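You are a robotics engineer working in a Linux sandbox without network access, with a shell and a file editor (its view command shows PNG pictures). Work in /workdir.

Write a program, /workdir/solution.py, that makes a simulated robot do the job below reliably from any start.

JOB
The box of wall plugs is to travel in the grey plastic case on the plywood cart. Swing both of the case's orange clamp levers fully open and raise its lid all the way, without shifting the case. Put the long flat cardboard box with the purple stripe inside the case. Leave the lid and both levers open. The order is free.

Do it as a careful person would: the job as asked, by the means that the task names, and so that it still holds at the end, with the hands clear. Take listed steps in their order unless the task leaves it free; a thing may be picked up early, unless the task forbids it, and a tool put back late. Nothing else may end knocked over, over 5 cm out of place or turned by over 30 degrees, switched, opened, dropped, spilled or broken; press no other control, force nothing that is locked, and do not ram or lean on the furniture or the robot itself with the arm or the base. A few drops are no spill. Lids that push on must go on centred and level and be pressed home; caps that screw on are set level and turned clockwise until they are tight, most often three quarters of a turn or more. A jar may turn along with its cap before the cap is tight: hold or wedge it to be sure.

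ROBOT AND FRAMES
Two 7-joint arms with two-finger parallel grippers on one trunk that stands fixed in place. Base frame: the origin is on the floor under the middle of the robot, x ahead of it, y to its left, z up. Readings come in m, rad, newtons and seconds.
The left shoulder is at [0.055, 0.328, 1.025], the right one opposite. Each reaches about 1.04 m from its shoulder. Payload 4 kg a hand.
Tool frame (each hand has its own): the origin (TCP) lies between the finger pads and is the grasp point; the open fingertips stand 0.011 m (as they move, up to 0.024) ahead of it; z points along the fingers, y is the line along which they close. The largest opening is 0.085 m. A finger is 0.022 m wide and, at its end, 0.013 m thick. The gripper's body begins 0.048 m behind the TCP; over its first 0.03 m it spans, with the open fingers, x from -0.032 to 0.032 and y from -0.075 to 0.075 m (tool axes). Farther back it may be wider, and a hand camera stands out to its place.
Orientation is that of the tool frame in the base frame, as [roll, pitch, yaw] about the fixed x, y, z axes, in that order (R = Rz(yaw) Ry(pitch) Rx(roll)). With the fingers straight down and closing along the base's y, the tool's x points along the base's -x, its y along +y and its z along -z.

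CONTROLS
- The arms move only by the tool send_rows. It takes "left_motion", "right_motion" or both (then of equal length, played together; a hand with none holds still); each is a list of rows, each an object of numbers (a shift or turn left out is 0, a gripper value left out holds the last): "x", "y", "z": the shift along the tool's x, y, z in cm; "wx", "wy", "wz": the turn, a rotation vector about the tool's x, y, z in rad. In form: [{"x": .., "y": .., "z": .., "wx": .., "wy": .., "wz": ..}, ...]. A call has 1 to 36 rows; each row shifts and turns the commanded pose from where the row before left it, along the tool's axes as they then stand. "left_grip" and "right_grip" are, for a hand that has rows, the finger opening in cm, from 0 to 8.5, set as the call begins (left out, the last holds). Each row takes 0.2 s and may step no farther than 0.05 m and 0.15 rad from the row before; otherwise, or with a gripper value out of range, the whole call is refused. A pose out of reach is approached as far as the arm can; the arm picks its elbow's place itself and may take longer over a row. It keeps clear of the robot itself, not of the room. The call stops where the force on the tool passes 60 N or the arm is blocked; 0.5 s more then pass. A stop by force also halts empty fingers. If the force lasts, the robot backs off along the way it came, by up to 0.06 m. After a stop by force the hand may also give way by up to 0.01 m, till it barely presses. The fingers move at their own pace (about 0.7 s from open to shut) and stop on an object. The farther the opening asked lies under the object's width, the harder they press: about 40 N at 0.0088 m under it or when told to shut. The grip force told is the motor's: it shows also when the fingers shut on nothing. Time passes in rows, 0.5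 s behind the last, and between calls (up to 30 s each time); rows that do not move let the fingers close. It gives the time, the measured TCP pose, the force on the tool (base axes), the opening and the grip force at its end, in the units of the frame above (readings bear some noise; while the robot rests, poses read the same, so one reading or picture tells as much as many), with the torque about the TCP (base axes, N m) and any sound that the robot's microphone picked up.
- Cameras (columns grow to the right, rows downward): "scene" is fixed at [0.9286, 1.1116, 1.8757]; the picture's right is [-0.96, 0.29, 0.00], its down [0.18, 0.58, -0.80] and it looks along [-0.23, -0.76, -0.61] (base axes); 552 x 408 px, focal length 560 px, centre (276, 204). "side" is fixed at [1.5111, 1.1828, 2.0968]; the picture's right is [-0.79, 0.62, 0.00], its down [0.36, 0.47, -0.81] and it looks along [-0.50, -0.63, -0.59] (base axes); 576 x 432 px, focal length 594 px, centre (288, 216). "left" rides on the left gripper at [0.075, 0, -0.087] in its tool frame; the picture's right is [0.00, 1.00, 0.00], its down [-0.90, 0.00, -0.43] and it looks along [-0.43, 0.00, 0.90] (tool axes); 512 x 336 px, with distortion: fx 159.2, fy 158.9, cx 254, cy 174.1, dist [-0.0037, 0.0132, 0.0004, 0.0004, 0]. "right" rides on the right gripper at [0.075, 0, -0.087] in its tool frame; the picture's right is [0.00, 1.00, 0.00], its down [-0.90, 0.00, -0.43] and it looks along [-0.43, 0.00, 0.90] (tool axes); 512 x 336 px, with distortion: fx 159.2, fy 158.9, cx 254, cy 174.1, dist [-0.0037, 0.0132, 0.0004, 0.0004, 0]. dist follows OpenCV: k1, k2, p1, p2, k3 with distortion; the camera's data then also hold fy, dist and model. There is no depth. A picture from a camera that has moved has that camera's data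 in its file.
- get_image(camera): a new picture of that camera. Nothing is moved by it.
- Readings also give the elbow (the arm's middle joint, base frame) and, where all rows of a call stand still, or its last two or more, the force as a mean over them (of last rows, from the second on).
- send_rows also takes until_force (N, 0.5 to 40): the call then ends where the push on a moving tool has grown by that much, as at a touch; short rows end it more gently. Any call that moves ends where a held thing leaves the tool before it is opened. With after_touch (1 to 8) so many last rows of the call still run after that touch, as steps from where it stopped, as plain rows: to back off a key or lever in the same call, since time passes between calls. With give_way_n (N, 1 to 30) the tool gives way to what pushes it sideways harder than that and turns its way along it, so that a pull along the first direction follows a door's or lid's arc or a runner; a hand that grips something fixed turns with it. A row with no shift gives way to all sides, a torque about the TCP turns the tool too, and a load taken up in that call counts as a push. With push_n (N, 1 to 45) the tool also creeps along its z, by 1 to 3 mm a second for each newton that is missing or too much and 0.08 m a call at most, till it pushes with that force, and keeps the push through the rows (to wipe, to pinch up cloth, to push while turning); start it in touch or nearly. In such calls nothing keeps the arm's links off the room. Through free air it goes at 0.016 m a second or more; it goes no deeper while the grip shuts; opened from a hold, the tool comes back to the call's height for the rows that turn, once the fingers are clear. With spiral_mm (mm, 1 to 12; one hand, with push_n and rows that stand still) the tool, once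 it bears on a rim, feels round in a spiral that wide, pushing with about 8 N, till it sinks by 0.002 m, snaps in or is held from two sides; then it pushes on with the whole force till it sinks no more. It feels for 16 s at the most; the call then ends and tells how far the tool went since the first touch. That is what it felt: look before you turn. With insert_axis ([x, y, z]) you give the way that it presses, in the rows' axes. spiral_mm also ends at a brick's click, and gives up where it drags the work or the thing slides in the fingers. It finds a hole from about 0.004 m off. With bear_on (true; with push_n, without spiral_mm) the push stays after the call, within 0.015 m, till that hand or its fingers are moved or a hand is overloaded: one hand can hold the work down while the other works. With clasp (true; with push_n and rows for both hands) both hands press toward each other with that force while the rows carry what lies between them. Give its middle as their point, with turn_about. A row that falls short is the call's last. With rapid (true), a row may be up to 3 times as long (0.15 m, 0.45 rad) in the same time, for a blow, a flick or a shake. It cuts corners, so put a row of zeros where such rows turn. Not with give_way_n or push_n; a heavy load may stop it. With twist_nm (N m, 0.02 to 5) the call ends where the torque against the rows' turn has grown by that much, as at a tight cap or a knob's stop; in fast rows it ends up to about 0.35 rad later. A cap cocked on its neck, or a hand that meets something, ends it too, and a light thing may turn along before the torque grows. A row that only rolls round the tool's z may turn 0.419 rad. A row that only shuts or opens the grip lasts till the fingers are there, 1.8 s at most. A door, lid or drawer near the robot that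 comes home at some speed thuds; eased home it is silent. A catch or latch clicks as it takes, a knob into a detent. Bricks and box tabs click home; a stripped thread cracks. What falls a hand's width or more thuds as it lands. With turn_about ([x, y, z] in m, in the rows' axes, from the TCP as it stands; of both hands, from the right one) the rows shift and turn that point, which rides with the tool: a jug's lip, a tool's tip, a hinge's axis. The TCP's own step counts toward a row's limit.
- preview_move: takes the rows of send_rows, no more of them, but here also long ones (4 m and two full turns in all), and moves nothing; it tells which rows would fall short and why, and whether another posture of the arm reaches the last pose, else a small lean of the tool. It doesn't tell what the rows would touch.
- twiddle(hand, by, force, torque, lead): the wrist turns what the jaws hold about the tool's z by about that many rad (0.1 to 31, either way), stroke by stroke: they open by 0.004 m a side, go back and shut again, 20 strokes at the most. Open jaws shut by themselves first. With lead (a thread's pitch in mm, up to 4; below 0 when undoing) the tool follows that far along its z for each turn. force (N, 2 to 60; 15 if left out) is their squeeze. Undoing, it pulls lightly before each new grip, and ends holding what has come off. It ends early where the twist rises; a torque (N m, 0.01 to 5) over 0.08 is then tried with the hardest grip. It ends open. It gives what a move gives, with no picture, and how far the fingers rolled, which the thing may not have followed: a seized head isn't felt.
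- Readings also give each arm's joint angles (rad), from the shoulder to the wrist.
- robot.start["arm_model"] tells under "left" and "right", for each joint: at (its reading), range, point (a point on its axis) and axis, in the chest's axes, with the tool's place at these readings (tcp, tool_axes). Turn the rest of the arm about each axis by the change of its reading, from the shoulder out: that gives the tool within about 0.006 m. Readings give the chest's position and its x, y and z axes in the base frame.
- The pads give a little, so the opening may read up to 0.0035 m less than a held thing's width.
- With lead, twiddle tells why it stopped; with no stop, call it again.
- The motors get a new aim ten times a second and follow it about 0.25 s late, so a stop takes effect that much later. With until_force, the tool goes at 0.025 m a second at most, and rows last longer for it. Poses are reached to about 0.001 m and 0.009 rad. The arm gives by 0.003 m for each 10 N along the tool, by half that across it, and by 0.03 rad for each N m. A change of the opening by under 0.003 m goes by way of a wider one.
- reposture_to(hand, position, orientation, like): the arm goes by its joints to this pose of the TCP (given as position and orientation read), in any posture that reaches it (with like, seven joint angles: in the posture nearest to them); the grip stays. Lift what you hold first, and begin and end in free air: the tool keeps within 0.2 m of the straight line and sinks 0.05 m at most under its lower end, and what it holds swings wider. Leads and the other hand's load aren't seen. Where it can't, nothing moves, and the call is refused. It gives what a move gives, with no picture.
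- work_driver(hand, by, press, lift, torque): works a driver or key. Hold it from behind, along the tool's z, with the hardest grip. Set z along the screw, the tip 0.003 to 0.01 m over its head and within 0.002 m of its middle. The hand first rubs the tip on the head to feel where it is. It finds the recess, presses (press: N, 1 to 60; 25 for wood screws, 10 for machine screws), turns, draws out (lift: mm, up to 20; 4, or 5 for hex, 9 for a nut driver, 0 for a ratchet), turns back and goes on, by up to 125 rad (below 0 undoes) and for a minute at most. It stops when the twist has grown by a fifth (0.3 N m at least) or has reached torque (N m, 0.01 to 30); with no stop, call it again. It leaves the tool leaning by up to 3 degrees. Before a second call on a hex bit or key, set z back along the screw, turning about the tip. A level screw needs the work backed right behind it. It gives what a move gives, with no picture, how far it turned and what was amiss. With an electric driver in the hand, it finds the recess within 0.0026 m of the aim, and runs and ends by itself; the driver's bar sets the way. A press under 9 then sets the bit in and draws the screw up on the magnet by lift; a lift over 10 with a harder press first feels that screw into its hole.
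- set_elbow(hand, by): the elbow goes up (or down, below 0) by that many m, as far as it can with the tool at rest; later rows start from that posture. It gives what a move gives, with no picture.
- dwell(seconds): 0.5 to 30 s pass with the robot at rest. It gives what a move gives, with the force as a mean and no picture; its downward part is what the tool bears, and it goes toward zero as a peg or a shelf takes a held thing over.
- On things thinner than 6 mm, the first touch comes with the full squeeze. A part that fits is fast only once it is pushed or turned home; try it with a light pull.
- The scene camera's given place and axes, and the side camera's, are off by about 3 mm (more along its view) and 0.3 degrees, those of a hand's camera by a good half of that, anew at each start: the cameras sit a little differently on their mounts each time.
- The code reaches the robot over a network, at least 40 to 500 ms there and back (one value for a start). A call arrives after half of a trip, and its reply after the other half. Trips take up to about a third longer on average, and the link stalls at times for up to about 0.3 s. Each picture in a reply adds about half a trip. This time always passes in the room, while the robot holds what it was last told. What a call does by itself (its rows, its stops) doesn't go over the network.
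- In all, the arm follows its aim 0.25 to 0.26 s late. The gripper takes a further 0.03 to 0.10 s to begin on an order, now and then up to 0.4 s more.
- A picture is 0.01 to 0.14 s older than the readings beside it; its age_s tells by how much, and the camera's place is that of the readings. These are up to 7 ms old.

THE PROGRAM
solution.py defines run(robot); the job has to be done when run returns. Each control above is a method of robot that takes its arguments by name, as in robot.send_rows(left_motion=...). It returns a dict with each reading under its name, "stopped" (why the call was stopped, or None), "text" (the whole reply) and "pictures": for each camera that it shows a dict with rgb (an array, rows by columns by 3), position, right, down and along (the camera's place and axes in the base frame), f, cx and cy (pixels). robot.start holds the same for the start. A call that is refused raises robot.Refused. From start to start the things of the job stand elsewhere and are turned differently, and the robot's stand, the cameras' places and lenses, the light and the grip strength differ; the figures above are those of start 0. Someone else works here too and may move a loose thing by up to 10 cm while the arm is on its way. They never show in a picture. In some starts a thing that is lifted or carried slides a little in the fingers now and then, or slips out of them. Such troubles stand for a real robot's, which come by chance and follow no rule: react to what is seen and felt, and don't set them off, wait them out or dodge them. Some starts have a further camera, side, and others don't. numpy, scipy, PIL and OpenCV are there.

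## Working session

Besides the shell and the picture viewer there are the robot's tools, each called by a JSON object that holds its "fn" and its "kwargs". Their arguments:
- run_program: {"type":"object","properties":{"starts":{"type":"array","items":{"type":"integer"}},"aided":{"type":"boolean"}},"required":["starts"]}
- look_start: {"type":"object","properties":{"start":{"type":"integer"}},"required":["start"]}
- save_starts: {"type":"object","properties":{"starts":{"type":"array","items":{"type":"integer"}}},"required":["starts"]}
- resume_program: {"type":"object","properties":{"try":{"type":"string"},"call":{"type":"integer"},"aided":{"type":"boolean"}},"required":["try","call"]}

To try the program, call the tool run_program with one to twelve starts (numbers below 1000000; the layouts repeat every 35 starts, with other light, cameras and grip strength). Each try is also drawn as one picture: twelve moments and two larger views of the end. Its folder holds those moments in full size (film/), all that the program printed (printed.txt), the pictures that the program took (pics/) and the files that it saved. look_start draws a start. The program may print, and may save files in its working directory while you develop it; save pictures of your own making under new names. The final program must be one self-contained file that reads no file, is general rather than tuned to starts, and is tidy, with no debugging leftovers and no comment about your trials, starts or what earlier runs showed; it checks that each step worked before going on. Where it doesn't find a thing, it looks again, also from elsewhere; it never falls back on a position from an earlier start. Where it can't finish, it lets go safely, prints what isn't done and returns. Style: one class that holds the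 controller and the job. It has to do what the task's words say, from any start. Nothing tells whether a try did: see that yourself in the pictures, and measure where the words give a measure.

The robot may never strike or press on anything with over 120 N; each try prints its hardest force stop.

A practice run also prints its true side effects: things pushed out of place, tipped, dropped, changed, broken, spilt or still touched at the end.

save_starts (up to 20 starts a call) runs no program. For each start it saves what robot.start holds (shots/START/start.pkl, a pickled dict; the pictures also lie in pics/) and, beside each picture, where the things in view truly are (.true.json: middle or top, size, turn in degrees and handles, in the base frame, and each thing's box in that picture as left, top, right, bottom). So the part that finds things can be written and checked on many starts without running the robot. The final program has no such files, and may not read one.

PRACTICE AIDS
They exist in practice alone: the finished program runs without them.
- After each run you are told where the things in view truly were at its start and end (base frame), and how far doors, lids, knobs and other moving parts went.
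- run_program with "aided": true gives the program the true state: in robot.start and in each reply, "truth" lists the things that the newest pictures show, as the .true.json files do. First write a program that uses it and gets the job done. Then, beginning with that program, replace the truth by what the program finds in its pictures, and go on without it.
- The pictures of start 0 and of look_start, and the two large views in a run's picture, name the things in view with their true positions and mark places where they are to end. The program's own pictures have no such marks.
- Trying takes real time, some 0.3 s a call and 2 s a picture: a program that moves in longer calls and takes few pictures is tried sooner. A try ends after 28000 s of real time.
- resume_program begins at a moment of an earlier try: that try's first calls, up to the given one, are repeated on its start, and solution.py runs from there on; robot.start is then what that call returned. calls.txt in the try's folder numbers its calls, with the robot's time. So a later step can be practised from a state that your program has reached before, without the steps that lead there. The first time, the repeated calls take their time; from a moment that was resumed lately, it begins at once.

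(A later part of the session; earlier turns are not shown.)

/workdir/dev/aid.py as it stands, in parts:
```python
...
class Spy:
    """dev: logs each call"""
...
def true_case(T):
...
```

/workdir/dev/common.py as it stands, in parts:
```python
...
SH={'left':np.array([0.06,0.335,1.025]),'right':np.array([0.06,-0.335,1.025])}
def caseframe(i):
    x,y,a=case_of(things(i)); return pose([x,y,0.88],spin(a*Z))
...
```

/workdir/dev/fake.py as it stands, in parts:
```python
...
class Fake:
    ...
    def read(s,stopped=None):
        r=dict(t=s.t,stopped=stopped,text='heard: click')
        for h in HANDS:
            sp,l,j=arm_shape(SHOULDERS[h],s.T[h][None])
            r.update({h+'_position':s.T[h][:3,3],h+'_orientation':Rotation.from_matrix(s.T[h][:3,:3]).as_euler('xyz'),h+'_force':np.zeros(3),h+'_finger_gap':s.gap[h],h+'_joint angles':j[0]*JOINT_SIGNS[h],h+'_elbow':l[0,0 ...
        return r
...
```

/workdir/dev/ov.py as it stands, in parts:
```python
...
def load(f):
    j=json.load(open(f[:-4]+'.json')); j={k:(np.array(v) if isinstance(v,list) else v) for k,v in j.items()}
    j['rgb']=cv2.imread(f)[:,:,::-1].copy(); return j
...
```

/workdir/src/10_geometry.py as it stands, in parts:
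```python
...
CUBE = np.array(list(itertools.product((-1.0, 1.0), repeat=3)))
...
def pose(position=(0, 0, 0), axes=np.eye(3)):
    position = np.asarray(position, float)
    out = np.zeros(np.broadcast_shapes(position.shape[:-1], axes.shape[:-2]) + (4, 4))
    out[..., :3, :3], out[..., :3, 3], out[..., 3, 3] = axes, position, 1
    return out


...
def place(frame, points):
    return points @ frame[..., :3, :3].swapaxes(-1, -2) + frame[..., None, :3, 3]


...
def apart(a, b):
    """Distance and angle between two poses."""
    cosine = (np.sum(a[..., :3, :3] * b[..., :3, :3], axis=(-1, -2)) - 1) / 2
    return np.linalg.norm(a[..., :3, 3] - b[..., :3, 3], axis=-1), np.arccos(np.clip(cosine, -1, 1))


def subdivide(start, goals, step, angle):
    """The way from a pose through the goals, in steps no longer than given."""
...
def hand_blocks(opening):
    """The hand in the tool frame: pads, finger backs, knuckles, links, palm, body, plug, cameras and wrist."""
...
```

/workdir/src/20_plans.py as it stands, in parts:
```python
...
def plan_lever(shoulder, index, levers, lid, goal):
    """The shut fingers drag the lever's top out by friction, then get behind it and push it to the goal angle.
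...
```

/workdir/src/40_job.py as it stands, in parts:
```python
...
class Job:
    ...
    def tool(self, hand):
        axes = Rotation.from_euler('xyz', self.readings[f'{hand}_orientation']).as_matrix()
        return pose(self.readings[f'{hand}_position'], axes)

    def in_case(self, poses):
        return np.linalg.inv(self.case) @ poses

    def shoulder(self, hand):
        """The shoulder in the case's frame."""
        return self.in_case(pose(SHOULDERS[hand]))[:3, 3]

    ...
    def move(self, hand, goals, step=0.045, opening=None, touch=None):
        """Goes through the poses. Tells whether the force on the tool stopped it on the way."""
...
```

```bash
cd /workdir && ls runs runs/013_start32 runs/013_start32/film; cat runs/013_start32/printed.txt | cut -c1-260; cat runs/013_start32/calls.txt | cut -c1-150; cat dev/fake.py dev/common.py dev/plan3.py dev/ov.py dev/pm.py
```

```text
runs:
003_start3
004_start3
005_start3
006_start3
007_start3
008_start3
009_start3
010_start3
011_start3
012_start3
013_start0
013_start1
013_start22
013_start32

runs/013_start32:
calls.txt
film
film.png
pics
printed.txt
solution.py

runs/013_start32/film:
00_0s.png
01_6s.png
02_6s.png
03_14s.png
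04_21s.png
05_27s.png
06_27s.png
07_36s.png
08_42s.png
09_48s.png
10_48s.png
11_51s.png
lever 1 -0.30244513251029603 77
    5.8 r go<swing_lever 3 at [-438  111  370] F [ 0.5 -0.3  0.6] g0 q [-2.  -0.4 -1.3  1.2 -0.5  2.  -2.6] el [  55 -144  -38] sp-29 [0.0, 0.0, -0.0] [0.828, 0.016] [0.931, 0.407, 1.026]
   13.6 r reposture<go<swing_lever 0 at [-343   17  452] F [-0.1  0.3 -0.1] g0 q [-0.  -0.2 -0.   1.4 -0.   1.1 -0.1] el [ 0 -4  0] sp168 [0.0, 0.0, -0.0] [0.828, 0.016] [0.931, 0.407, 1.026]
   20.8 r go<swing_lever 28 at [132 104 147] F [ 0.1 -0.2  0.2] g0 q [-0.4  0.9  0.1  0.8 -0.2  0.7 -0.1] el [  8 -13   1] sp52 [0.0, 0.0, -0.0] [0.828, 0.016] [0.931, 0.407, 1.026]
   22.6 r swing_lever<run 5 at [132 106 133] F [-0.4  0.   1.7] g0 q [-0.4  0.9  0.1  0.8 -0.2  0.7 -0.1] el [  4 -13   0] sp58 [0.0, 0.5, -0.0] [0.828, 0.016] [0.931, 0.407, 1.026] stopped in row 5 (right hand): the force on the tool changed by as much as was
offset -0.00017208189194506396
   25.0 r swing_lever<run 9 at [165 104 119] F [ 1.5 -1.3  2.2] g0 q [-0.4  1.   0.1  0.7 -0.2  0.8 -0.1] el [  4 -12   3] sp34 [0.0, 38.2, -0.0] [0.828, 0.016] [0.931, 0.407, 1.026]
   26.6 r swing_lever<run 5 at [148 104 136] F [-0.2  0.4 -0.6] g0 q [-0.4  0.9  0.1  0.7 -0.1  0.8 -0.1] el [ 9 -9 -1] sp42 [0.0, 38.1, -0.0] [0.828, 0.016] [0.931, 0.407, 1.026]
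   29.7 r swing_lever<run 13 at [174 106  96] F [-0.5 -0.3 -0.2] g0 q [-0.4  1.   0.1  0.6 -0.1  0.8 -0.1] el [  5 -11  -1] sp30 [0.0, 79.9, -0.0] [0.828, 0.016] [0.931, 0.407, 1.026] heard: click
   30.9 r swing_lever<run 3 at [170 105 116] F [-0.6  0.1  0.8] g0 q [-0.4  1.   0.1  0.6 -0.1  0.8 -0.1] el [  5 -10   3] sp28 [0.0, 79.9, -0.0] [0.828, 0.016] [0.931, 0.407, 1.026]
lever 0 -3.9315036221031705 77
   42.4 r go<swing_lever 28 at [132 -98 145] F [-0.  -0.4  0.5] g0 q [-0.2  1.   0.   0.6 -0.1  0.7  0. ] el [-1 -4  1] sp24 [0.0, 79.9, -0.0] [0.828, 0.016] [0.931, 0.407, 1.026]
   44.2 r swing_lever<run 5 at [131 -99 131] F [ 0.1 -0.2  1.2] g0 q [-0.2  1.   0.   0.6 -0.1  0.6  0. ] el [ 2 -4  0] sp28 [0.0, 79.9, -0.0] [0.828, 0.016] [0.931, 0.407, 1.026] stopped in row 5 (right hand): the force on the tool changed by as much as was a
offset -0.0006225834046793555
   46.6 r swing_lever<run 9 at [163 -98 118] F [-0.1 -0.7 -1.1] g0 q [-0.2  1.2 -0.   0.3 -0.1  0.8  0. ] el [ 1 -4  3] sp2 [-0.0, 79.9, -0.0] [0.828, 0.016] [0.931, 0.407, 1.026]
   48.2 r swing_lever<run 5 at [ 146 -101  135] F [ 0.1 -0.6 -0.3] g0 q [-0.2  1.1  0.   0.4 -0.1  0.8  0. ] el [-1 -3  2] sp11 [-0.0, 79.9, -0.0] [0.828, 0.016] [0.931, 0.407, 1.026]
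   51.1 r swing_lever<run 12 at [170 -97 107] F [ 0.3 -3.9  8.4] g0 q [-0.2  1.2 -0.   0.3 -0.1  0.8  0. ] el [-2 -7  2] sp1 [7.9, 80.0, -0.0] [0.828, 0.016] [0.931, 0.407, 1.026]
Traceback (most recent call last):
  File "solution.py", line 595, in run
    job.swing_lever(k,goal)
    ~~~~~~~~~~~~~~~^^^^^^^^
  File "solution.py", line 529, in swing_lever
    self.move(hand, [*push, push[-1]], step=0.005)
    ~~~~~~~~~^^^^^^^^^^^^^^^^^^^^^^^^^^^^^^^^^^^^^
  File "solution.py", line 452, in move
    raise RuntimeError(f'the {hand} hand fell short: {self.readings["stopped"] or "out of reach"}')
RuntimeError: the right hand fell short: out of reach
1 5.8 s send_rows
2 13.6 s reposture_to
3 14.5 s preview_move
4 20.8 s send_rows
5 22.6 s send_rows
6 25.0 s send_rows
7 26.6 s send_rows
8 29.7 s send_rows
9 30.9 s send_rows
10 36.1 s preview_move
11 42.4 s send_rows
12 44.2 s send_rows
13 46.6 s send_rows
14 48.2 s send_rows
15 51.1 s send_rows
# kinematic stand-in for the robot: checks that the code runs and the ways are clear of the true clutter
import pickle,sys,time
exec(open('/workdir/solution.py').read()); exec(open('/workdir/dev/common.py').read())
class Fake:
    class Refused(Exception): pass
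    def __init__(s,i):
        s.i=i; s.start=dict(start(i)); s.start['truth']=list(things(i).values()); s.t=0; s.gap={h:0.085 for h in HANDS}; s.worst=(1,)
        s.T={h:pose(s.start[h+'_position'],Rotation.from_euler('xyz',s.start[h+'_orientation']).as_matrix()) for h in HANDS}
    def read(s,stopped=None):
        r=dict(t=s.t,stopped=stopped,text='heard: click')
        for h in HANDS:
            sp,l,j=arm_shape(SHOULDERS[h],s.T[h][None])
            r.update({h+'_position':s.T[h][:3,3],h+'_orientation':Rotation.from_matrix(s.T[h][:3,:3]).as_euler('xyz'),h+'_force':np.zeros(3),h+'_finger_gap':s.gap[h],h+'_joint angles':j[0]*JOINT_SIGNS[h],h+'_elbow':l[0,0,:3,3]*2-SHOULDERS[h]})
        return r
    def send_rows(s,**kw):
        for h in HANDS:
            if h+'_grip' in kw: s.gap[h]=kw[h+'_grip']/100
            P=[]
            for r in kw.get(h+'_motion',[]):
                d=np.array([r[k] for k in'xyz'])/100; w=np.array([r['w'+k] for k in'xyz']); assert np.linalg.norm(d)<=0.05 and np.linalg.norm(w)<=0.15
                s.T[h]=s.T[h]@pose(d,spin(w)); P.append(s.T[h]); s.t+=0.2
            if P:
                P=np.array(P); sp,l,j=arm_shape(SHOULDERS[h],P); B=np.concatenate([P[:,None]@hand_blocks(s.gap[h]),l],1)
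                print('      spare %.3f'%sp.min(),realgap(s.i,B),'of',len(P))
        s.t+=0.8
        if 'until_force' in kw and kw['until_force']==2.5: s.T[h if h+'_motion' in kw else 'left'][2,3]+=0.005; return s.read('force')
        return s.read()
    def reposture_to(s,hand,position,orientation,like):
        s.T[hand]=pose(position,Rotation.from_euler('xyz',orientation).as_matrix()); s.t+=8; return s.read()
    def preview_move(s,**kw): return dict(text='ok')
for i in sys.argv[1:]:
    t=time.time(); print('=====',i); run(Fake(int(i))); print('cpu',time.time()-t)
exec(open('/workdir/dev/truth.py').read())
import time,sys
np.set_printoptions(suppress=True,precision=3,linewidth=200)
SH={'left':np.array([0.06,0.335,1.025]),'right':np.array([0.06,-0.335,1.025])}
def caseframe(i):
    x,y,a=case_of(things(i)); return pose([x,y,0.88],spin(a*Z))
def clutter(i):
    s=pose(shift(i)); S=s@pose([1.038,-0.212,0],spin(np.radians(-36)*Z))
    L=[S@block((-0.042,0.052),(-0.03,0.15),(0.88,0.9)),S@block((-0.04,0.048),(0.0,0.105),(0.9,1.0)),S@block((-0.034,0.044),(0.006,0.116),(1.0,1.055))]
    for a in range(0,180,30): L.append(s@pose([0.694,0.281,0],spin(np.radians(a)*Z))@block((-.059,.059),(-.016,.016),(0.88,1.085)))
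    L.append(s@pose([0.59,0.286,0],spin(np.radians(-139)*Z))@block((-.165,.165),(-.145,.145),(0.88,0.98)))
    L.append(s@pose([0.559,0.345,0],spin(np.radians(-139)*Z))@block((-.13,.13),(-.08,.08),(0.88,0.995)))
    L.append(s@pose([0.896,0.36,0],spin(np.radians(-5)*Z))@block((-.085,.085),(-.08,.08),(0.88,1.005)))
    return np.array(L)
def show(m): return ' '.join(f'{k} {float(np.ravel(v)[0]):.3f}' for k,v in m.items())
NAMES=['sanderfoot','sander','sandertop']+['tub']*6+['carton','bag','cleartub']
def realgap(i,blocks):
    g=clearance(blocks[:,:,None,None],clutter(i)[:,None]); k=np.unravel_index(g.argmin(),g.shape)
    return 'real %.3f (pose %d block %d %s)'%(g.min(),k[0],k[1],NAMES[k[2]])
for f in('src/10_geometry.py','src/20_plans.py','dev/common.py'): exec(open('/workdir/'+f).read())
def ang(p):
    z=p[:3,2]; return '(pitch %d az %d ydown %.2f)'%(np.degrees(-np.arcsin(z[2])),np.degrees(np.arctan2(z[1],z[0])),-p[2,1])
def real(i,C,sh,path,op):
    sp,links,_=arm_shape(sh,path); return 'spare %.3f '%sp.min()+realgap(i,C@np.concatenate([path[:,None]@hand_blocks(op),links],1))
if __name__=='__main__':
  for i in [int(a) for a in sys.argv[1:]] or range(35):
    C=caseframe(i); S={h:place(np.linalg.inv(C),SH[h][None])[0] for h in SH}; t=time.time()
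    print('==',i,round(np.degrees(np.arctan2(C[1,0],C[0,0]))))
    for k in(0,1):
        R={h:plan_lever(S[h],k,[0,0],0,77) for h in S}; h=max(R,key=lambda h:R[h][0]); v,d,p=R[h]
        x=''
        if v<-3: x='| later %.1f, part %.1f'%(max(plan_lever(S[g],k,[55,55],105,77)[0] for g in S),plan_lever(S[h],k,[0,0],0,55)[0])
        print(' lever',k,h,np.round([R[g][0] for g in S],1),ang(d[0]),real(i,C,S[h],np.concatenate([d,p]),0),x)
    R={h:plan_hook(S[h],0) for h in S}; h=max(R,key=lambda h:R[h][0]); v,p=R[h]
    print(' hook   ',h,np.round([R[g][0] for g in S],1),ang(p[0]),real(i,C,S[h],np.concatenate([[pose([.022,0,-.005])@p[0]],p]),HOOK_OPENING),'%.1fs'%(time.time()-t))
import numpy as np, cv2, pickle, json
def project(pic,P):
    d=np.asarray(P,float)-pic['position']; z=d@pic['along']; x=(d@pic['right'])/z; y=(d@pic['down'])/z
    if 'dist' in pic:
        k1,k2,p1,p2,k3=pic['dist']; r2=x*x+y*y; g=1+k1*r2+k2*r2*r2+k3*r2**3
        x,y=x*g+2*p1*x*y+p2*(r2+2*x*x), y*g+p1*(r2+2*y*y)+2*p2*x*y
    return np.stack([pic['cx']+pic['f']*x,pic['cy']+pic.get('fy',pic['f'])*y],-1)
def load(f):
    j=json.load(open(f[:-4]+'.json')); j={k:(np.array(v) if isinstance(v,list) else v) for k,v in j.items()}
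    j['rgb']=cv2.imread(f)[:,:,::-1].copy(); return j
def boxedges(lo,hi):
    import itertools
    C=[np.array(c) for c in itertools.product(*zip(lo,hi))]
    return [(a,b) for i,a in enumerate(C) for b in C[i+1:] if (a!=b).sum()==1]
def draw(pic,edges,W,crop,S,col=(0,255,0),im=None):
    if im is None:
        im=cv2.resize(pic['rgb'][crop[1]:crop[3],crop[0]:crop[2],::-1],None,fx=S,fy=S,interpolation=cv2.INTER_CUBIC)
        im=(255*(im/255.)**0.7).astype(np.uint8)
    for a,b in edges:
        P=np.array([W(a+(b-a)*t) for t in np.linspace(0,1,12)]); P=P[(P-pic['position'])@pic['along']>0.01]
        if len(P)<2: continue
        q=(project(pic,P)-crop[:2]+0.5)*S-0.5
        cv2.polylines(im,[np.round(q*16).astype(np.int32)],False,col,1,cv2.LINE_AA,4)
    return im
import sys,cv2,numpy as np
out=sys.argv[1]; cols=int(sys.argv[2]); sc=float(sys.argv[3]); ims=[]
for f in sys.argv[4:]:
    im=cv2.imread(f); im=cv2.resize(im,(int(512*sc),int(512*sc*im.shape[0]/im.shape[1])),interpolation=cv2.INTER_CUBIC)
    cv2.putText(im,f.split('/')[-1][:-4],(5,18),0,0.55,(0,255,255),2); ims.append(im)
H=max(i.shape[0] for i in ims); ims=[np.pad(i,((0,H-i.shape[0]),(0,0),(0,0))) for i in ims]
while len(ims)%cols: ims.append(ims[0]*0)
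cv2.imwrite(out,np.vstack([np.hstack(ims[k:k+cols]) for k in range(0,len(ims),cols)]))
```

```bash
cd /workdir && cat runs/013_start22/printed.txt | cut -c1-260; python3 -c "
import json
d=json.load(open('shots/32/pics/000_scene.true.json')) if True else None
" 2>&1 | tail -1; ls shots/32 shots/32/pics
```

```text
lever 0 -0.18366853990641333 77
    5.8 r go<swing_lever 3 at [ -87 -521  371] F [ 0.2 -0.5 -0.4] g0 q [-2.  -0.4 -1.3  1.2 -0.5  2.1 -2.6] el [  57 -144  -31] sp-29 [0.0, 0.0, -0.0] [0.966, -0.027] [0.86, 0.407, 1.026]
   17.5 r reposture<go<swing_lever 0 at [  97 -544  488] F [ 0.8 -0.5  0.1] g0 q [-0.  -0.2 -0.   1.4 -0.5  1.1  1.2] el [-1 -4 -1] sp164 [0.0, 0.0, -0.0] [0.966, -0.027] [0.86, 0.407, 1.026]
   24.5 r go<swing_lever 27 at [ 133 -114  148] F [-0.1 -0.2 -0.2] g0 q [-0.3  0.9  0.1  0.8 -0.6  1.2  1.2] el [  5 -14   2] sp45 [0.0, 0.0, -0.0] [0.966, -0.027] [0.86, 0.407, 1.026]
   26.3 r swing_lever<run 5 at [ 134 -114  133] F [0.4 0.1 2.2] g0 q [-0.3  0.9  0.1  0.8 -0.7  1.1  1.3] el [ 10 -18   3] sp50 [0.1, 0.0, -0.0] [0.966, -0.027] [0.86, 0.407, 1.026] stopped in row 5 (right hand): the force on the tool changed by as much as was
offset -9.347040004836771e-05
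   28.7 r swing_lever<run 9 at [ 168 -114  118] F [2.2 2.  2.6] g0 q [-0.3  0.9  0.1  0.7 -0.6  1.1  1.2] el [  5 -17   1] sp42 [42.3, 0.0, -0.0] [0.966, -0.027] [0.86, 0.407, 1.026]
   30.3 r swing_lever<run 5 at [ 150 -113  135] F [ 0.4 -0.6 -0.3] g0 q [-0.3  0.9  0.1  0.7 -0.6  1.1  1.2] el [  7 -14  -1] sp42 [41.6, 0.0, -0.0] [0.966, -0.027] [0.86, 0.407, 1.026]
   33.5 r swing_lever<run 13 at [ 176 -114   95] F [0.4 0.8 1. ] g0 q [-0.3  1.   0.1  0.8 -0.6  1.1  1.2] el [  7 -14   1] sp45 [79.9, 0.0, -0.0] [0.966, -0.027] [0.86, 0.407, 1.026] heard: click
   34.6 r swing_lever<run 3 at [ 171 -114  116] F [-0.6 -0.3 -0.7] g0 q [-0.3  0.9  0.1  0.7 -0.6  1.1  1.2] el [  6 -13   1] sp41 [79.9, 0.0, -0.0] [0.966, -0.027] [0.86, 0.407, 1.026]
lever 1 -9.067629399221333 55
   48.1 r go<swing_lever 26 at [133  92 146] F [-0.2  0.4 -1.5] g0 q [-0.2  1.1  0.4  0.5 -0.5  0.7  0.5] el [ 13 -31  -9] sp15 [79.9, 0.0, -0.0] [0.966, -0.027] [0.86, 0.407, 1.026]
   50.0 r swing_lever<run 5 at [134  93 131] F [0.2 0.6 0.2] g0 q [-0.2  1.1  0.4  0.5 -0.5  0.6  0.6] el [ 14 -34  -5] sp18 [79.9, 0.1, -0.0] [0.966, -0.027] [0.86, 0.407, 1.026] stopped in row 5 (right hand): the force on the tool changed by as much as was a
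offset -0.0006286035520470801
   52.4 r swing_lever<run 9 at [164  94 116] F [ 0.6  0.3 -0.3] g0 q [-0.2  1.2  0.4  0.3 -0.5  0.7  0.5] el [  7 -28  -5] sp6 [79.9, -0.0, -0.0] [0.966, -0.027] [0.86, 0.407, 1.026]
   54.2 r swing_lever<run 5 at [147  97 133] F [ 0.2 -0.1  0.2] g0 q [-0.2  1.2  0.4  0.4 -0.5  0.7  0.5] el [ 12 -26  -4] sp8 [79.9, -0.0, -0.0] [0.966, -0.027] [0.86, 0.407, 1.026]
   56.4 r swing_lever<run 8 at [162  95 109] F [0.1 0.1 0.5] g0 q [-0.2  1.2  0.4  0.4 -0.5  0.6  0.5] el [ 13 -28  -4] sp7 [79.9, -0.0, -0.0] [0.966, -0.027] [0.86, 0.407, 1.026]
   58.1 r swing_lever<run 2 at [160  95 123] F [-0.  -0.7  0. ] g0 q [-0.2  1.2  0.4  0.3 -0.5  0.7  0.5] el [ 10 -27  -2] sp6 [79.9, -0.0, -0.0] [0.966, -0.027] [0.86, 0.407, 1.026]
   69.2 r go<raise_lid 29 at [146 -27 117] F [ 0.7 -0.   0.1] g76 q [ 0.3  1.2  0.9  0.7  0.1  0.9 -0. ] el [  5 -91 -44] sp36 [79.9, -0.0, -0.0] [0.966, -0.027] [0.86, 0.407, 1.026]
   70.8 r raise_lid<run 5 at [126 -28 116] F [-0.4 -0.3  0.4] g76 q [ 0.3  1.2  0.9  0.8  0.1  0.8 -0. ] el [   9 -104  -51] sp52 [79.9, -0.0, -0.0] [0.966, -0.027] [0.86, 0.407, 1.026]
   78.0 r raise_lid<run 33 at [-239  -48  385] F [-0.4  0.7  0.1] g76 q [ 0.1  0.5  1.   1.2 -0.   0.7 -0.1] el [ 70 -87 -27] sp123 [80.0, 0.0, -0.0] [0.963, -0.025] [0.86, 0.407, 1.026]
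   80.1 r raise_lid<run 8 at [-238  -48  427] F [ 0.1 -0.1  0.8] g76 q [ 0.   0.5  1.   1.  -0.1  0.8 -0. ] el [ 62 -77 -21] sp93 [80.0, 0.0, -0.0] [0.963, -0.025] [0.86, 0.407, 1.026]
   88.6 r go<swing_lever 24 at [156  95 124] F [-0.2 -0.6  0.6] g0 q [-0.3  1.2  0.3  0.5 -0.6  0.6  0.5] el [  8 -24  -4] sp14 [80.0, 0.0, -0.0] [0.963, -0.025] [0.86, 0.407, 1.026]
   91.5 r swing_lever<run 12 at [169  92 105] F [-3.2  3.2  9. ] g0 q [-0.3  1.2  0.3  0.4 -0.5  0.6  0.5] el [  9 -25  -1] sp12 [80.0, 0.0, -0.0] [0.963, -0.025] [0.86, 0.407, 1.026]
Traceback (most recent call last):
  File "solution.py", line 598, in run
    for k in later: job.swing_lever(k,77)
                    ~~~~~~~~~~~~~~~^^^^^^
  File "solution.py", line 529, in swing_lever
    self.move(hand, [*push, push[-1]], step=0.005)
    ~~~~~~~~~^^^^^^^^^^^^^^^^^^^^^^^^^^^^^^^^^^^^^
  File "solution.py", line 452, in move
    raise RuntimeError(f'the {hand} hand fell short: {self.readings["stopped"] or "out of reach"}')
RuntimeError: the right hand fell short: out of reach
shots/32:
pics
start.pkl

shots/32/pics:
000_left.json
000_left.png
000_left.true.json
000_right.json
000_right.png
000_right.true.json
000_scene.json
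000_scene.png
000_scene.true.json
000_side.json
000_side.png
000_side.true.json
```

```bash
cd /workdir && cat > dev/t4.py <<'E'
for f in('src/10_geometry.py','src/20_plans.py','dev/common.py'): exec(open('/workdir/'+f).read())
for i,k in((32,1),(32,0),(22,0),(22,1),(0,0),(0,1)):
    C=caseframe(i); S={h:place(np.linalg.inv(C),SH[h][None])[0] for h in SH}
    R={h:plan_lever(S[h],k,[0,0],0,77) for h in S}; h=max(R,key=lambda h:R[h][0]); v,d,p=R[h]
    print(i,k,h,v); print(d[0])
    for T in d[[0,1,-1]]:
        c=place(T@hand_blocks(0)[:4],CUBE).reshape(-1,3); o=np.argsort(c[:,2])[:4]; print(np.round(c[o]*1000,1).tolist())
E
python3 dev/t4.py; cat dev/truth.py; python3 - <<'E'
import json
d=json.load(open('/workdir/shots/32/pics/000_scene.true.json'))
for t in d if isinstance(d,list) else d['things']:
    if 'wiring' in t['name'] or 'plug' in t['name']: print(t)
E
```

```text
32 1 right -0.3045105484573981
[[ 0.764 -0.112  0.635  0.132]
 [-0.001 -0.985 -0.173  0.107]
 [ 0.645  0.131 -0.753  0.133]
 [ 0.     0.     0.     1.   ]]
[[138.6, 110.4, 107.5], [137.8, 103.0, 108.5], [137.8, 103.0, 108.5], [136.9, 95.6, 109.5]]
[[147.7, 110.4, 106.4], [146.9, 103.0, 107.4], [146.9, 103.0, 107.4], [146.0, 95.6, 108.4]]
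[[172.1, 110.4, 94.1], [171.3, 103.0, 95.0], [171.3, 103.0, 95.0], [170.4, 95.6, 96.0]]
32 0 right -3.918437223464003
[[ 0.652 -0.361  0.667  0.129]
 [-0.163 -0.926 -0.341 -0.099]
 [ 0.74   0.114 -0.663  0.132]
 [ 0.     0.     0.     1.   ]]
[[140.2, -98.1, 107.5], [137.5, -105.0, 108.4], [137.5, -105.0, 108.4], [134.8, -112.0, 109.2]]
[[149.3, -98.1, 106.1], [146.6, -105.0, 107.0], [146.6, -105.0, 107.0], [143.9, -112.0, 107.8]]
[[173.7, -98.1, 95.6], [171.0, -105.0, 96.5], [171.0, -105.0, 96.5], [168.3, -112.0, 97.3]]
22 0 right -0.18367049923683065
[[ 0.81   0.082  0.58   0.133]
 [ 0.001 -0.99   0.139 -0.114]
 [ 0.586 -0.112 -0.802  0.133]
 [ 0.     0.     0.     1.   ]]
[[138.5, -118.1, 107.5], [137.9, -110.7, 108.3], [137.9, -110.7, 108.3], [137.2, -103.2, 109.2]]
[[147.6, -118.1, 106.4], [147.0, -110.7, 107.3], [147.0, -110.7, 107.3], [146.3, -103.2, 108.1]]
[[172.0, -118.1, 94.2], [171.4, -110.7, 95.0], [171.4, -110.7, 95.0], [170.8, -103.2, 95.9]]
22 1 right -9.129012081191256
[[ 0.974  0.129  0.187  0.141]
 [-0.087 -0.547  0.832  0.096]
 [ 0.209 -0.827 -0.522  0.13 ]
 [ 0.     0.     0.     1.   ]]
[[137.2, 104.3, 107.5], [135.4, 111.9, 109.4], [154.7, 102.7, 111.3], [136.4, 107.6, 112.5]]
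[[146.3, 104.3, 106.7], [144.5, 111.9, 108.6], [163.8, 102.7, 110.4], [145.5, 107.6, 111.6]]
[[170.7, 104.3, 95.3], [168.9, 111.9, 97.2], [188.2, 102.7, 99.0], [169.9, 107.6, 100.2]]
0 0 right -1.4829083718016711
[[ 0.533 -0.775  0.34   0.137]
 [-0.479 -0.608 -0.633 -0.098]
 [ 0.697  0.174 -0.695  0.132]
 [ 0.     0.     0.     1.   ]]
[[145.1, -102.2, 106.8], [139.3, -106.8, 108.1], [139.3, -106.8, 108.1], [133.5, -111.3, 109.4]]
[[154.1, -102.2, 105.1], [148.3, -106.8, 106.4], [148.3, -106.8, 106.4], [142.5, -111.3, 107.8]]
[[177.7, -102.2, 96.0], [171.9, -106.8, 97.3], [171.9, -106.8, 97.3], [166.1, -111.3, 98.6]]
0 1 right -0.29475444831386954
[[-0.886  0.011  0.463  0.137]
 [-0.08   0.981 -0.178  0.109]
 [-0.456 -0.195 -0.868  0.134]
 [ 0.     0.     0.     1.   ]]
[[138.0, 111.0, 107.5], [138.0, 103.7, 109.0], [138.0, 103.7, 109.0], [137.9, 96.3, 110.4]]
[[147.1, 111.0, 106.5], [147.1, 103.7, 108.0], [147.1, 103.7, 108.0], [147.0, 96.3, 109.4]]
[[171.6, 111.0, 94.5], [171.5, 103.7, 96.0], [171.5, 103.7, 96.0], [171.4, 96.3, 97.5]]
import pickle, json, glob, numpy as np
def start(i): return pickle.load(open(f'/workdir/shots/{i}/start.pkl','rb'))
def things(i):
    T={}
    for f in glob.glob(f'/workdir/shots/{i}/pics/*.true.json'):
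        for t in json.load(open(f))['things']: T[t['name']]=t
    return T
def case_of(T):
    l=T['wiring case lid']; a=T['wiring case first catch']; b=T['wiring case second catch']
    v=np.array(b['pivot'])-a['pivot']; v/=np.linalg.norm(v); u=np.array([v[1],-v[0],0.])
    m=(np.array(b['pivot'])+a['pivot'])/2
    if u@(m-l['pivot'])<0: u=-u
    d=m-l['pivot']; yaw=(0.216**2*np.arctan2(u[1],u[0])+0.271**2*(np.arctan2(u[1],u[0])+np.arcsin(np.cross(u,d/np.linalg.norm(d[:2]))[2])))/(0.216**2+0.271**2)
    u=np.array([np.cos(yaw),np.sin(yaw),0])
    c=(2*(m-0.137*u)+np.array(l['pivot'])+0.134*u)/3
    return np.array([c[0],c[1],yaw])
def shift(i): return np.array(things(i)['wall plug box']['centre'])-[0.896,0.372,1.026]
{'name': 'wiring case first catch', 'centre': [0.961, -0.154, 0.959], 'handles': [[0.962, -0.154, 0.979]], 'moves': 'turns', 'axis': [-0.61, 0.79, 0.0], 'pivot': [0.961, -0.154, 0.935], 'now': 0.0, 'shut_open': [0.0, 80.0], 'box': [165, 176, 176, 193]}
{'name': 'wiring case second catch', 'centre': [0.828, 0.016, 0.959], 'handles': [[0.829, 0.017, 0.979]], 'moves': 'turns', 'axis': [-0.61, 0.79, 0.0], 'pivot': [0.828, 0.016, 0.935], 'now': 0.0, 'shut_open': [0.0, 80.0], 'box': [205, 206, 216, 224]}
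{'name': 'wiring case lid', 'centre': [0.786, -0.153, 0.978], 'handles': [[0.896, -0.068, 0.981]], 'moves': 'turns', 'axis': [0.61, -0.79, 0.0], 'pivot': [0.681, -0.235, 0.977], 'now': -0.0, 'shut_open': [0.0, 105.0], 'box': [160, 140, 285, 222]}
{'name': 'wall plug box', 'centre': [0.931, 0.407, 1.026], 'size': [0.175, 0.05, 0.042], 'yaw': 175.0, 'tilt': 0, 'foot_top_z': [1.005, 1.047], 'box': [117, 304, 206, 340]}
```

View /workdir/runs/013_start32/film.png

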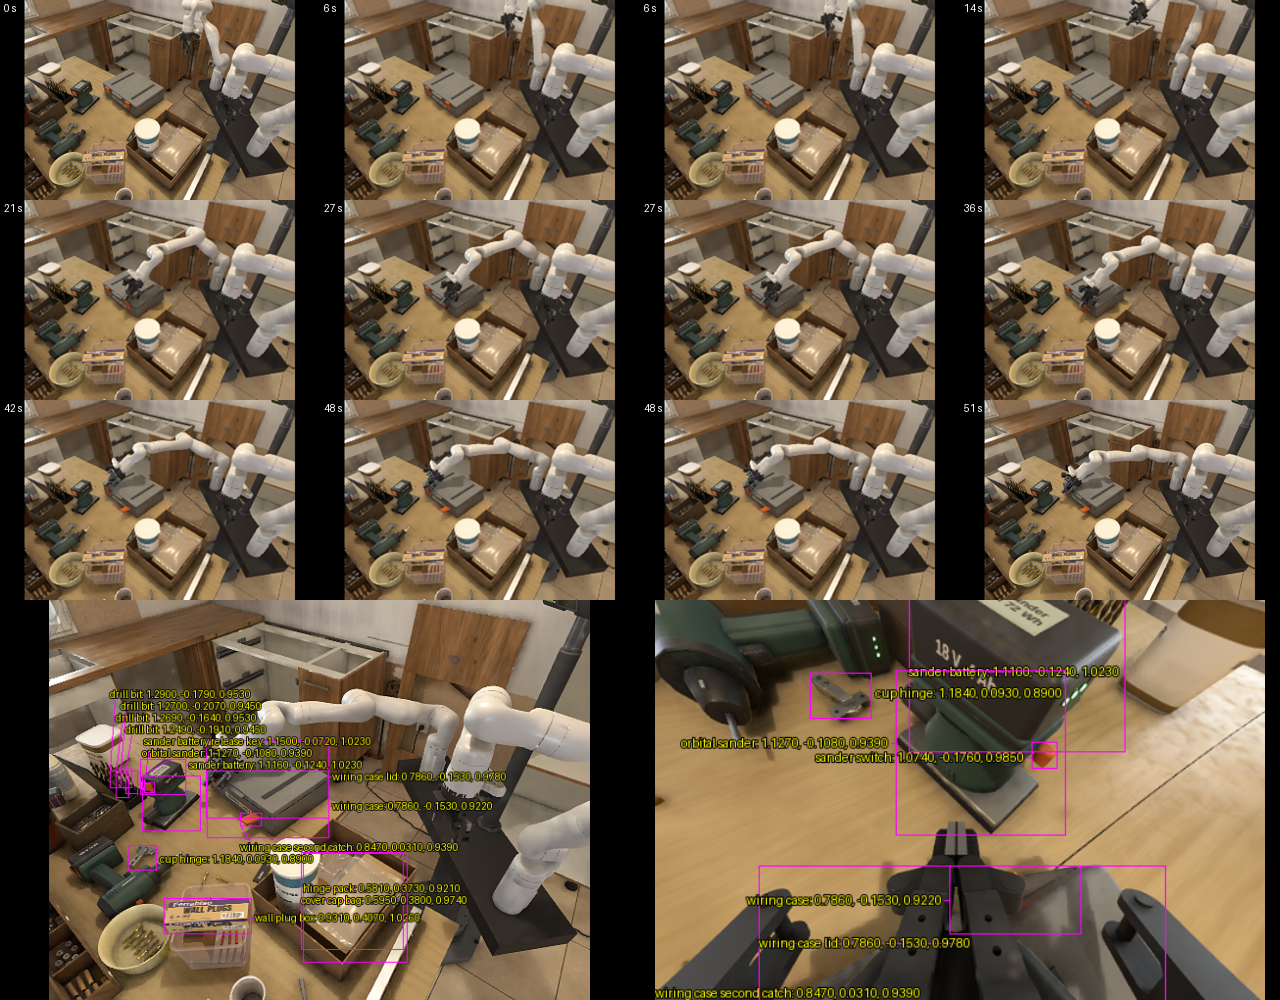

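```bash
cd /workdir && cat > dev/e7.py <<'E'
def run(robot):
    spy=Spy(robot); job=Job(spy); spy.job=job
    job.case=true_case(spy.truth); job.postured={'right'}; job.opening['right']=0; h='right'
    job.levers=[0,80]
    v,drag,push=plan_lever(job.shoulder(h),0,job.levers,0,77)
    C=job.case
    def low():
        c=place(job.in_case(job.tool(h))@hand_blocks(0)[:2],CUBE).reshape(-1,3); print('        low',np.round(1000*c[c[:,2].argmin()],1),'err',np.round(1000*C[:3,:3].T@(job.tool(h)-job.aim[h])[:3,3],1),'rot',np.round(apart(job.tool(h),job.aim[h])[1],4))
    low()
    for dx in (0,-0.003,-0.005):
        print('dx',dx)
        d=pose(dx*X)@drag[0]
        job.move(h,[C@pose(0.008*Z)@d]*3); low()
        job.move(h,[C@pose(-0.005*Z)@d],step=0.004,touch=2.5); low()
        for o in ([0,0,-0.003],[0.003,0,-0.003],[0.006,0,-0.003],[0.009,0,-0.0035],[0.003,0,-0.003],[-0.001,0,-0.003]):
            job.move(h,[C@pose(o)@d]*3); low()
E
cat src/10_geometry.py src/20_plans.py src/40_job.py dev/aid.py dev/e7.py > solution.py
```

```text
(no output)
```

{"fn": "resume_program", "kwargs": {"try": "013_start32", "call": 11, "aided": true}}

```text
start 32: the program ran to its end; ended at 73 s after 24 calls; force stops 0; side effects: case elec catch1 is still touched; case elec lid was not taken as far as it goes; picture: runs/014_start32/film.png
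truly, at the start (base frame, m): wiring case first catch middle [0.961, -0.154, 0.959], turned to 0.0 degrees (shut 0.0, open 80.0); wiring case second catch middle [0.828, 0.016, 0.959], turned to 0.0 degrees (shut 0.0, open 80.0); wiring case lid middle [0.786, -0.153, 0.978], turned to -0.0 degrees (shut 0.0, open 105.0); wall plug box middle [0.931, 0.407, 1.026], turned 175.0 degrees; cover cap bag middle [0.595, 0.38, 0.974]; hinge pack middle [0.581, 0.373, 0.921], turned -139.0 degrees; fittings carton middle [0.626, 0.322, 0.929], turned -139.0 degrees; shelf pin bag middle [0.613, 0.224, 0.901]; lid middle [0.73, 0.317, 1.08], turned -135.0 degrees; hand wipe tub middle [0.73, 0.317, 0.982], turned -135.0 degrees
truly, at the end (base frame, m): wiring case first catch middle [0.961, -0.154, 0.959], turned to -0.0 degrees (shut 0.0, open 80.0); wiring case second catch middle [0.847, 0.031, 0.939], turned to 80.0 degrees (shut 0.0, open 80.0); wiring case lid middle [0.786, -0.153, 0.978], turned to -0.0 degrees (shut 0.0, open 105.0); wall plug box middle [0.931, 0.407, 1.026], turned 175.0 degrees; sander switch middle [1.074, -0.176, 0.985], slid to 0.0 (shut 0.0, open 0.014); sander battery middle [1.116, -0.124, 1.023], turned -123.0 degrees; wiring case middle [0.786, -0.153, 0.922], turned 128.0 degrees; orbital sander middle [1.127, -0.108, 0.939], turned -123.0 degrees; sander battery release key middle [1.15, -0.072, 1.023], turned to -0.0 degrees (shut 0.0, open 12.0); cover cap bag middle [0.595, 0.38, 0.974]; hinge pack middle [0.581, 0.373, 0.921], turned -139.0 degrees; drill bit middle [1.249, -0.191, 0.945], turned 131.0 degrees; drill bit middle [1.269, -0.164, 0.953], turned 130.0 degrees; drill bit middle [1.27, -0.207, 0.945], turned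 126.0 degrees; fittings carton middle [0.626, 0.322, 0.929], turned -139.0 degrees; shelf pin bag middle [0.613, 0.224, 0.901]
truly, parts that move: wiring case first catch turns from 0 (shut) to 80 (open) degrees: 0 at the start, 0 to 4.4 on the way, -0 at the end; wiring case second catch turns from 0 (shut) to 80 (open) degrees: 0 at the start, 0 to 80 on the way, 80 at the end; wiring case lid turns from 0 (shut) to 105 (open) degrees: -0 at the start, -0 to -0 on the way, -0 at the end; sander battery release key turns from 0 (shut) to 12 (open) degrees: -0 at the start, -0 to -0 on the way, -0 at the end; drill driver chuck turns from 0 (shut) to 360 (open) degrees: -0 at the start, -0 to -0 on the way, -0 at the end; sander switch slides from 0 (shut) to 14 (open) mm: 0 at the start, 0 to 0 on the way, 0 at the end
ot 0.0043
   62.1 r run<<module> 3 at [130 -97 131] F [ 2.4 -1.6  2.9] g0 q [-0.2  1.  -0.   0.6 -0.1  0.6  0. ] el [ 1 -1  0] sp30 [-0.0, 80.0, -0.0] [0.828, 0.016] [0.931, 0.407, 1.026]
        low [141.6 -96.9 107. ] err [-0.1  1.4  2.5] rot 0.0067
   63.3 r run<<module> 3 at [127 -96 131] F [1.6 0.6 2.9] g0 q [-0.2  1.   0.   0.7 -0.1  0.6  0. ] el [-1 -4  0] sp34 [-0.0, 80.0, -0.0] [0.828, 0.016] [0.931, 0.407, 1.026]
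        low [137.8 -95.8 107.1] err [0.2 2.4 2.6] rot 0.0067
dx -0.005
   64.4 r run<<module> 3 at [124 -98 140] F [-0.2  1.2  0.4] g0 q [-0.2  1.   0.   0.6 -0.1  0.6  0. ] el [ 3 -1  1] sp32 [-0.0, 80.0, -0.0] [0.828, 0.016] [0.931, 0.407, 1.026]
        low [135.2 -97.3 115.6] err [-1.3  1.   0.1] rot 0.0029
   66.1 r run<<module> 4 at [125 -99 131] F [0.2 1.  1.1] g0 q [-0.2  1.   0.   0.7 -0.1  0.6  0. ] el [ 0 -5  2] sp34 [0.1, 80.0, -0.0] [0.828, 0.016] [0.931, 0.407, 1.026] stopped in row 4 (right hand): the force on the tool changed by as much as was asked; the 
        low [136.1 -98.1 107.3] err [0. 0. 0.] rot 0.0
   67.3 r run<<module> 3 at [125 -99 131] F [-0.5 -0.3  2.8] g0 q [-0.2  1.   0.   0.7 -0.1  0.6  0. ] el [ 0 -5 -1] sp33 [0.2, 80.0, -0.0] [0.828, 0.016] [0.931, 0.407, 1.026]
        low [136.1 -98.  107.1] err [-0.5  0.1  2.6] rot 0.0012
   68.4 r run<<module> 3 at [127 -98 131] F [-1.2  0.4  3.2] g0 q [-0.2  1.   0.   0.6 -0.1  0.6  0. ] el [ 1 -2  1] sp31 [2.0, 80.0, -0.0] [0.828, 0.016] [0.931, 0.407, 1.026]
        low [138.1 -97.9 107.1] err [-1.5  0.2  2.6] rot 0.0009
   69.6 r run<<module> 3 at [130 -99 131] F [-0.9 -0.5  2.9] g0 q [-0.2  1.   0.   0.6 -0.1  0.6  0. ] el [ 0 -4  6] sp28 [3.5, 80.0, -0.0] [0.828, 0.016] [0.931, 0.407, 1.026]
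        low [141.4 -98.4 106.8] err [-1.1 -0.2  2.3] rot 0.0011
   70.8 r run<<module> 3 at [133 -99 131] F [-1.4 -0.7  3. ] g0 q [-0.2  1.   0.   0.6 -0.1  0.7  0. ] el [-1 -6  1] sp26 [4.4, 80.0, -0.0] [0.828, 0.016] [0.931, 0.407, 1.026]
        low [144.5 -98.5 106.7] err [-1.1 -0.3  2.7] rot 0.0011
   71.9 r run<<module> 3 at [129 -99 131] F [-0.4 -0.6  3.4] g0 q [-0.2  1.   0.   0.6 -0.1  0.6  0. ] el [ 0 -3  3] sp29 [0.1, 80.0, -0.0] [0.828, 0.016] [0.931, 0.407, 1.026]
        low [140.7 -98.3 106.9] err [ 1.1 -0.1  2.4] rot 0.0029
   73.1 r run<<module> 3 at [126 -98 131] F [1.4 0.6 2.5] g0 q [-0.2  1.   0.   0.7 -0.1  0.6  0. ] el [ 1 -5  1] sp33 [-0.0, 80.0, -0.0] [0.828, 0.016] [0.931, 0.407, 1.026]
        low [137.5 -97.5 107. ] err [1.8 0.7 2.5] rot 0.005
```

```bash
cd /workdir && cut -c1-75,120-160 runs/014_start32/printed.txt | head -36
```

```text
        low [143.3 -97.1 120.5] err [0. 0. 0.] rot 0.0
dx 0
   44.8 r run<<module> 3 at [130 -99 140] F [-0.6  0.2 -0.2] g0 q [-0.2  1.26 [0.0, 79.9, -0.0] [0.828, 0.016] [0.93
        low [140.8 -98.  115.7] err [-0.8  0.2  0.2] rot 0.0043
   46.5 r run<<module> 4 at [129 -99 131] F [0.4 0.6 1. ] g0 q [-0.2  1.   [0.0, 79.9, -0.0] [0.828, 0.016] [0.931, 
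        low [140.1 -98.9 107.4] err [0. 0. 0.] rot 0.0
   47.7 r run<<module> 3 at [130 -99 131] F [-0.7 -0.4  2.3] g0 q [-0.2  1.29 [1.2, 79.9, -0.0] [0.828, 0.016] [0.93
        low [141.2 -99.  106.9] err [-0.4 -0.7  2.4] rot 0.0056
   48.8 r run<<module> 3 at [133 -99 131] F [-0.3 -0.4  2.9] g0 q [-0.2  1.27 [1.6, 80.0, -0.0] [0.828, 0.016] [0.93
        low [144.4 -98.3 106.8] err [-0.2  0.   2.3] rot 0.0057
   50.0 r run<<module> 3 at [136 -98 130] F [ 0.3 -0.1  2.3] g0 q [-0.2  1.24 [0.9, 80.0, -0.0] [0.828, 0.016] [0.93
        low [147.3 -97.6 106. ] err [-0.3  0.7  1.5] rot 0.0049
   51.2 r run<<module> 3 at [139 -99 129] F [-1.1 -0.3  3.3] g0 q [-0.2  1.21 [3.6, 80.0, -0.0] [0.828, 0.016] [0.93
        low [150.  -98.1 105.2] err [-0.5  0.2  1.2] rot 0.0041
   52.3 r run<<module> 3 at [134 -97 131] F [1.4 0.5 3.3] g0 q [-0.2  1.  -[-0.0, 80.0, -0.0] [0.828, 0.016] [0.931,
        low [145.3 -96.8 106.7] err [0.6 1.4 2.2] rot 0.007
   53.5 r run<<module> 3 at [131 -97 131] F [ 2.8 -0.2  4.3] g0 q [-0.2  1.31 [-0.0, 80.0, -0.0] [0.828, 0.016] [0.9
        low [142.1 -96.6 106.9] err [1.3 1.7 2.3] rot 0.0101
dx -0.003
   54.7 r run<<module> 3 at [126 -99 138] F [-0.   0.3  0.4] g0 q [-0.2  1.30 [-0.0, 80.0, -0.0] [0.828, 0.016] [0.9
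        low [137.7 -98.2 114. ] err [-0.9  0.  -1.5] rot 0.0034
   56.3 r run<<module> 4 at [127 -99 131] F [ 0.1 -0.6  0.8] g0 q [-0.2  1.31 [0.3, 80.0, -0.0] [0.828, 0.016] [0.93
        low [138.6 -98.6 107.2] err [0. 0. 0.] rot 0.0
   57.4 r run<<module> 3 at [127 -99 131] F [ 1.5 -1.   3. ] g0 q [-0.2  1.32 [-0.0, 80.0, -0.0] [0.828, 0.016] [0.9
        low [138.2 -98.3 107. ] err [-0.4 -0.   2.5] rot 0.0055
   58.6 r run<<module> 3 at [129 -99 131] F [-1.3 -1.9  2.5] g0 q [-0.2  1.30 [2.2, 80.0, -0.0] [0.828, 0.016] [0.93
        low [140.4 -98.4 106.9] err [-1.2 -0.1  2.4] rot 0.0049
   59.8 r run<<module> 3 at [132 -99 131] F [-1.1 -0.7  2.9] g0 q [-0.2  1.28 [4.1, 80.0, -0.0] [0.828, 0.016] [0.93
        low [143.1 -98.3 106.7] err [-1.5  0.   2.2] rot 0.0049
   60.9 r run<<module> 3 at [135 -98 130] F [-0.7 -0.9  3.4] g0 q [-0.2  1.25 [4.1, 80.0, -0.0] [0.828, 0.016] [0.93
        low [146.4 -97.7 106.4] err [-1.2  0.5  2.4] rot 0.0043
   62.1 r run<<module> 3 at [130 -97 131] F [ 2.4 -1.6  2.9] g0 q [-0.2  1.30 [-0.0, 80.0, -0.0] [0.828, 0.016] [0.9
        low [141.6 -96.9 107. ] err [-0.1  1.4  2.5] rot 0.0067
   63.3 r run<<module> 3 at [127 -96 131] F [1.6 0.6 2.9] g0 q [-0.2  1.   [-0.0, 80.0, -0.0] [0.828, 0.016] [0.931,
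        low [137.8 -95.8 107.1] err [0.2 2.4 2.6] rot 0.0067
dx -0.005
```

```bash
cd /workdir && cat > dev/e7.py <<'E'
def run(robot):
    spy=Spy(robot); job=Job(spy); spy.job=job
    job.case=true_case(spy.truth); job.postured={'right'}; job.opening['right']=0; h='right'
    job.levers=[0,80]
    v,drag,push=plan_lever(job.shoulder(h),0,job.levers,0,77)
    C=job.case
    def low():
        c=place(job.in_case(job.tool(h))@hand_blocks(0)[:2],CUBE).reshape(-1,3); print('        low',np.round(1000*c[c[:,2].argmin()],1),'err',np.round(1000*C[:3,:3].T@(job.tool(h)-job.aim[h])[:3,3],1),'rot',np.round(apart(job.tool(h),job.aim[h])[1],4))
    d=drag[0]
    job.move(h,[C@pose(0.008*Z)@d]*3)
    job.move(h,[C@pose(-0.005*Z)@d],step=0.004,touch=2.5)
    for z in (3,5,7):
        job.move(h,[C@pose(-0.001*z*Z)@d]*3); low()
    path=subdivide(drag[0],drag[1:],0.005,1)
    for T,z in zip(path,(7,7,6.5,6,5,4,3,2.5,2.5,2.5)):
        job.move(h,[C@pose(-0.001*z*Z)@T]*3); low()
    job.move(h,[C@pose(0.008*Z)@drag[-1]]*3); low()
    job.move(h,[C@pose(0.014*Z)@push[0]]*3); low()
    for T in subdivide(push[0],push,0.005,1):
        job.move(h,[C@T]*3); low()
E
cat src/10_geometry.py src/20_plans.py src/40_job.py dev/aid.py dev/e7.py > solution.py
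```

```text
(no output)
```

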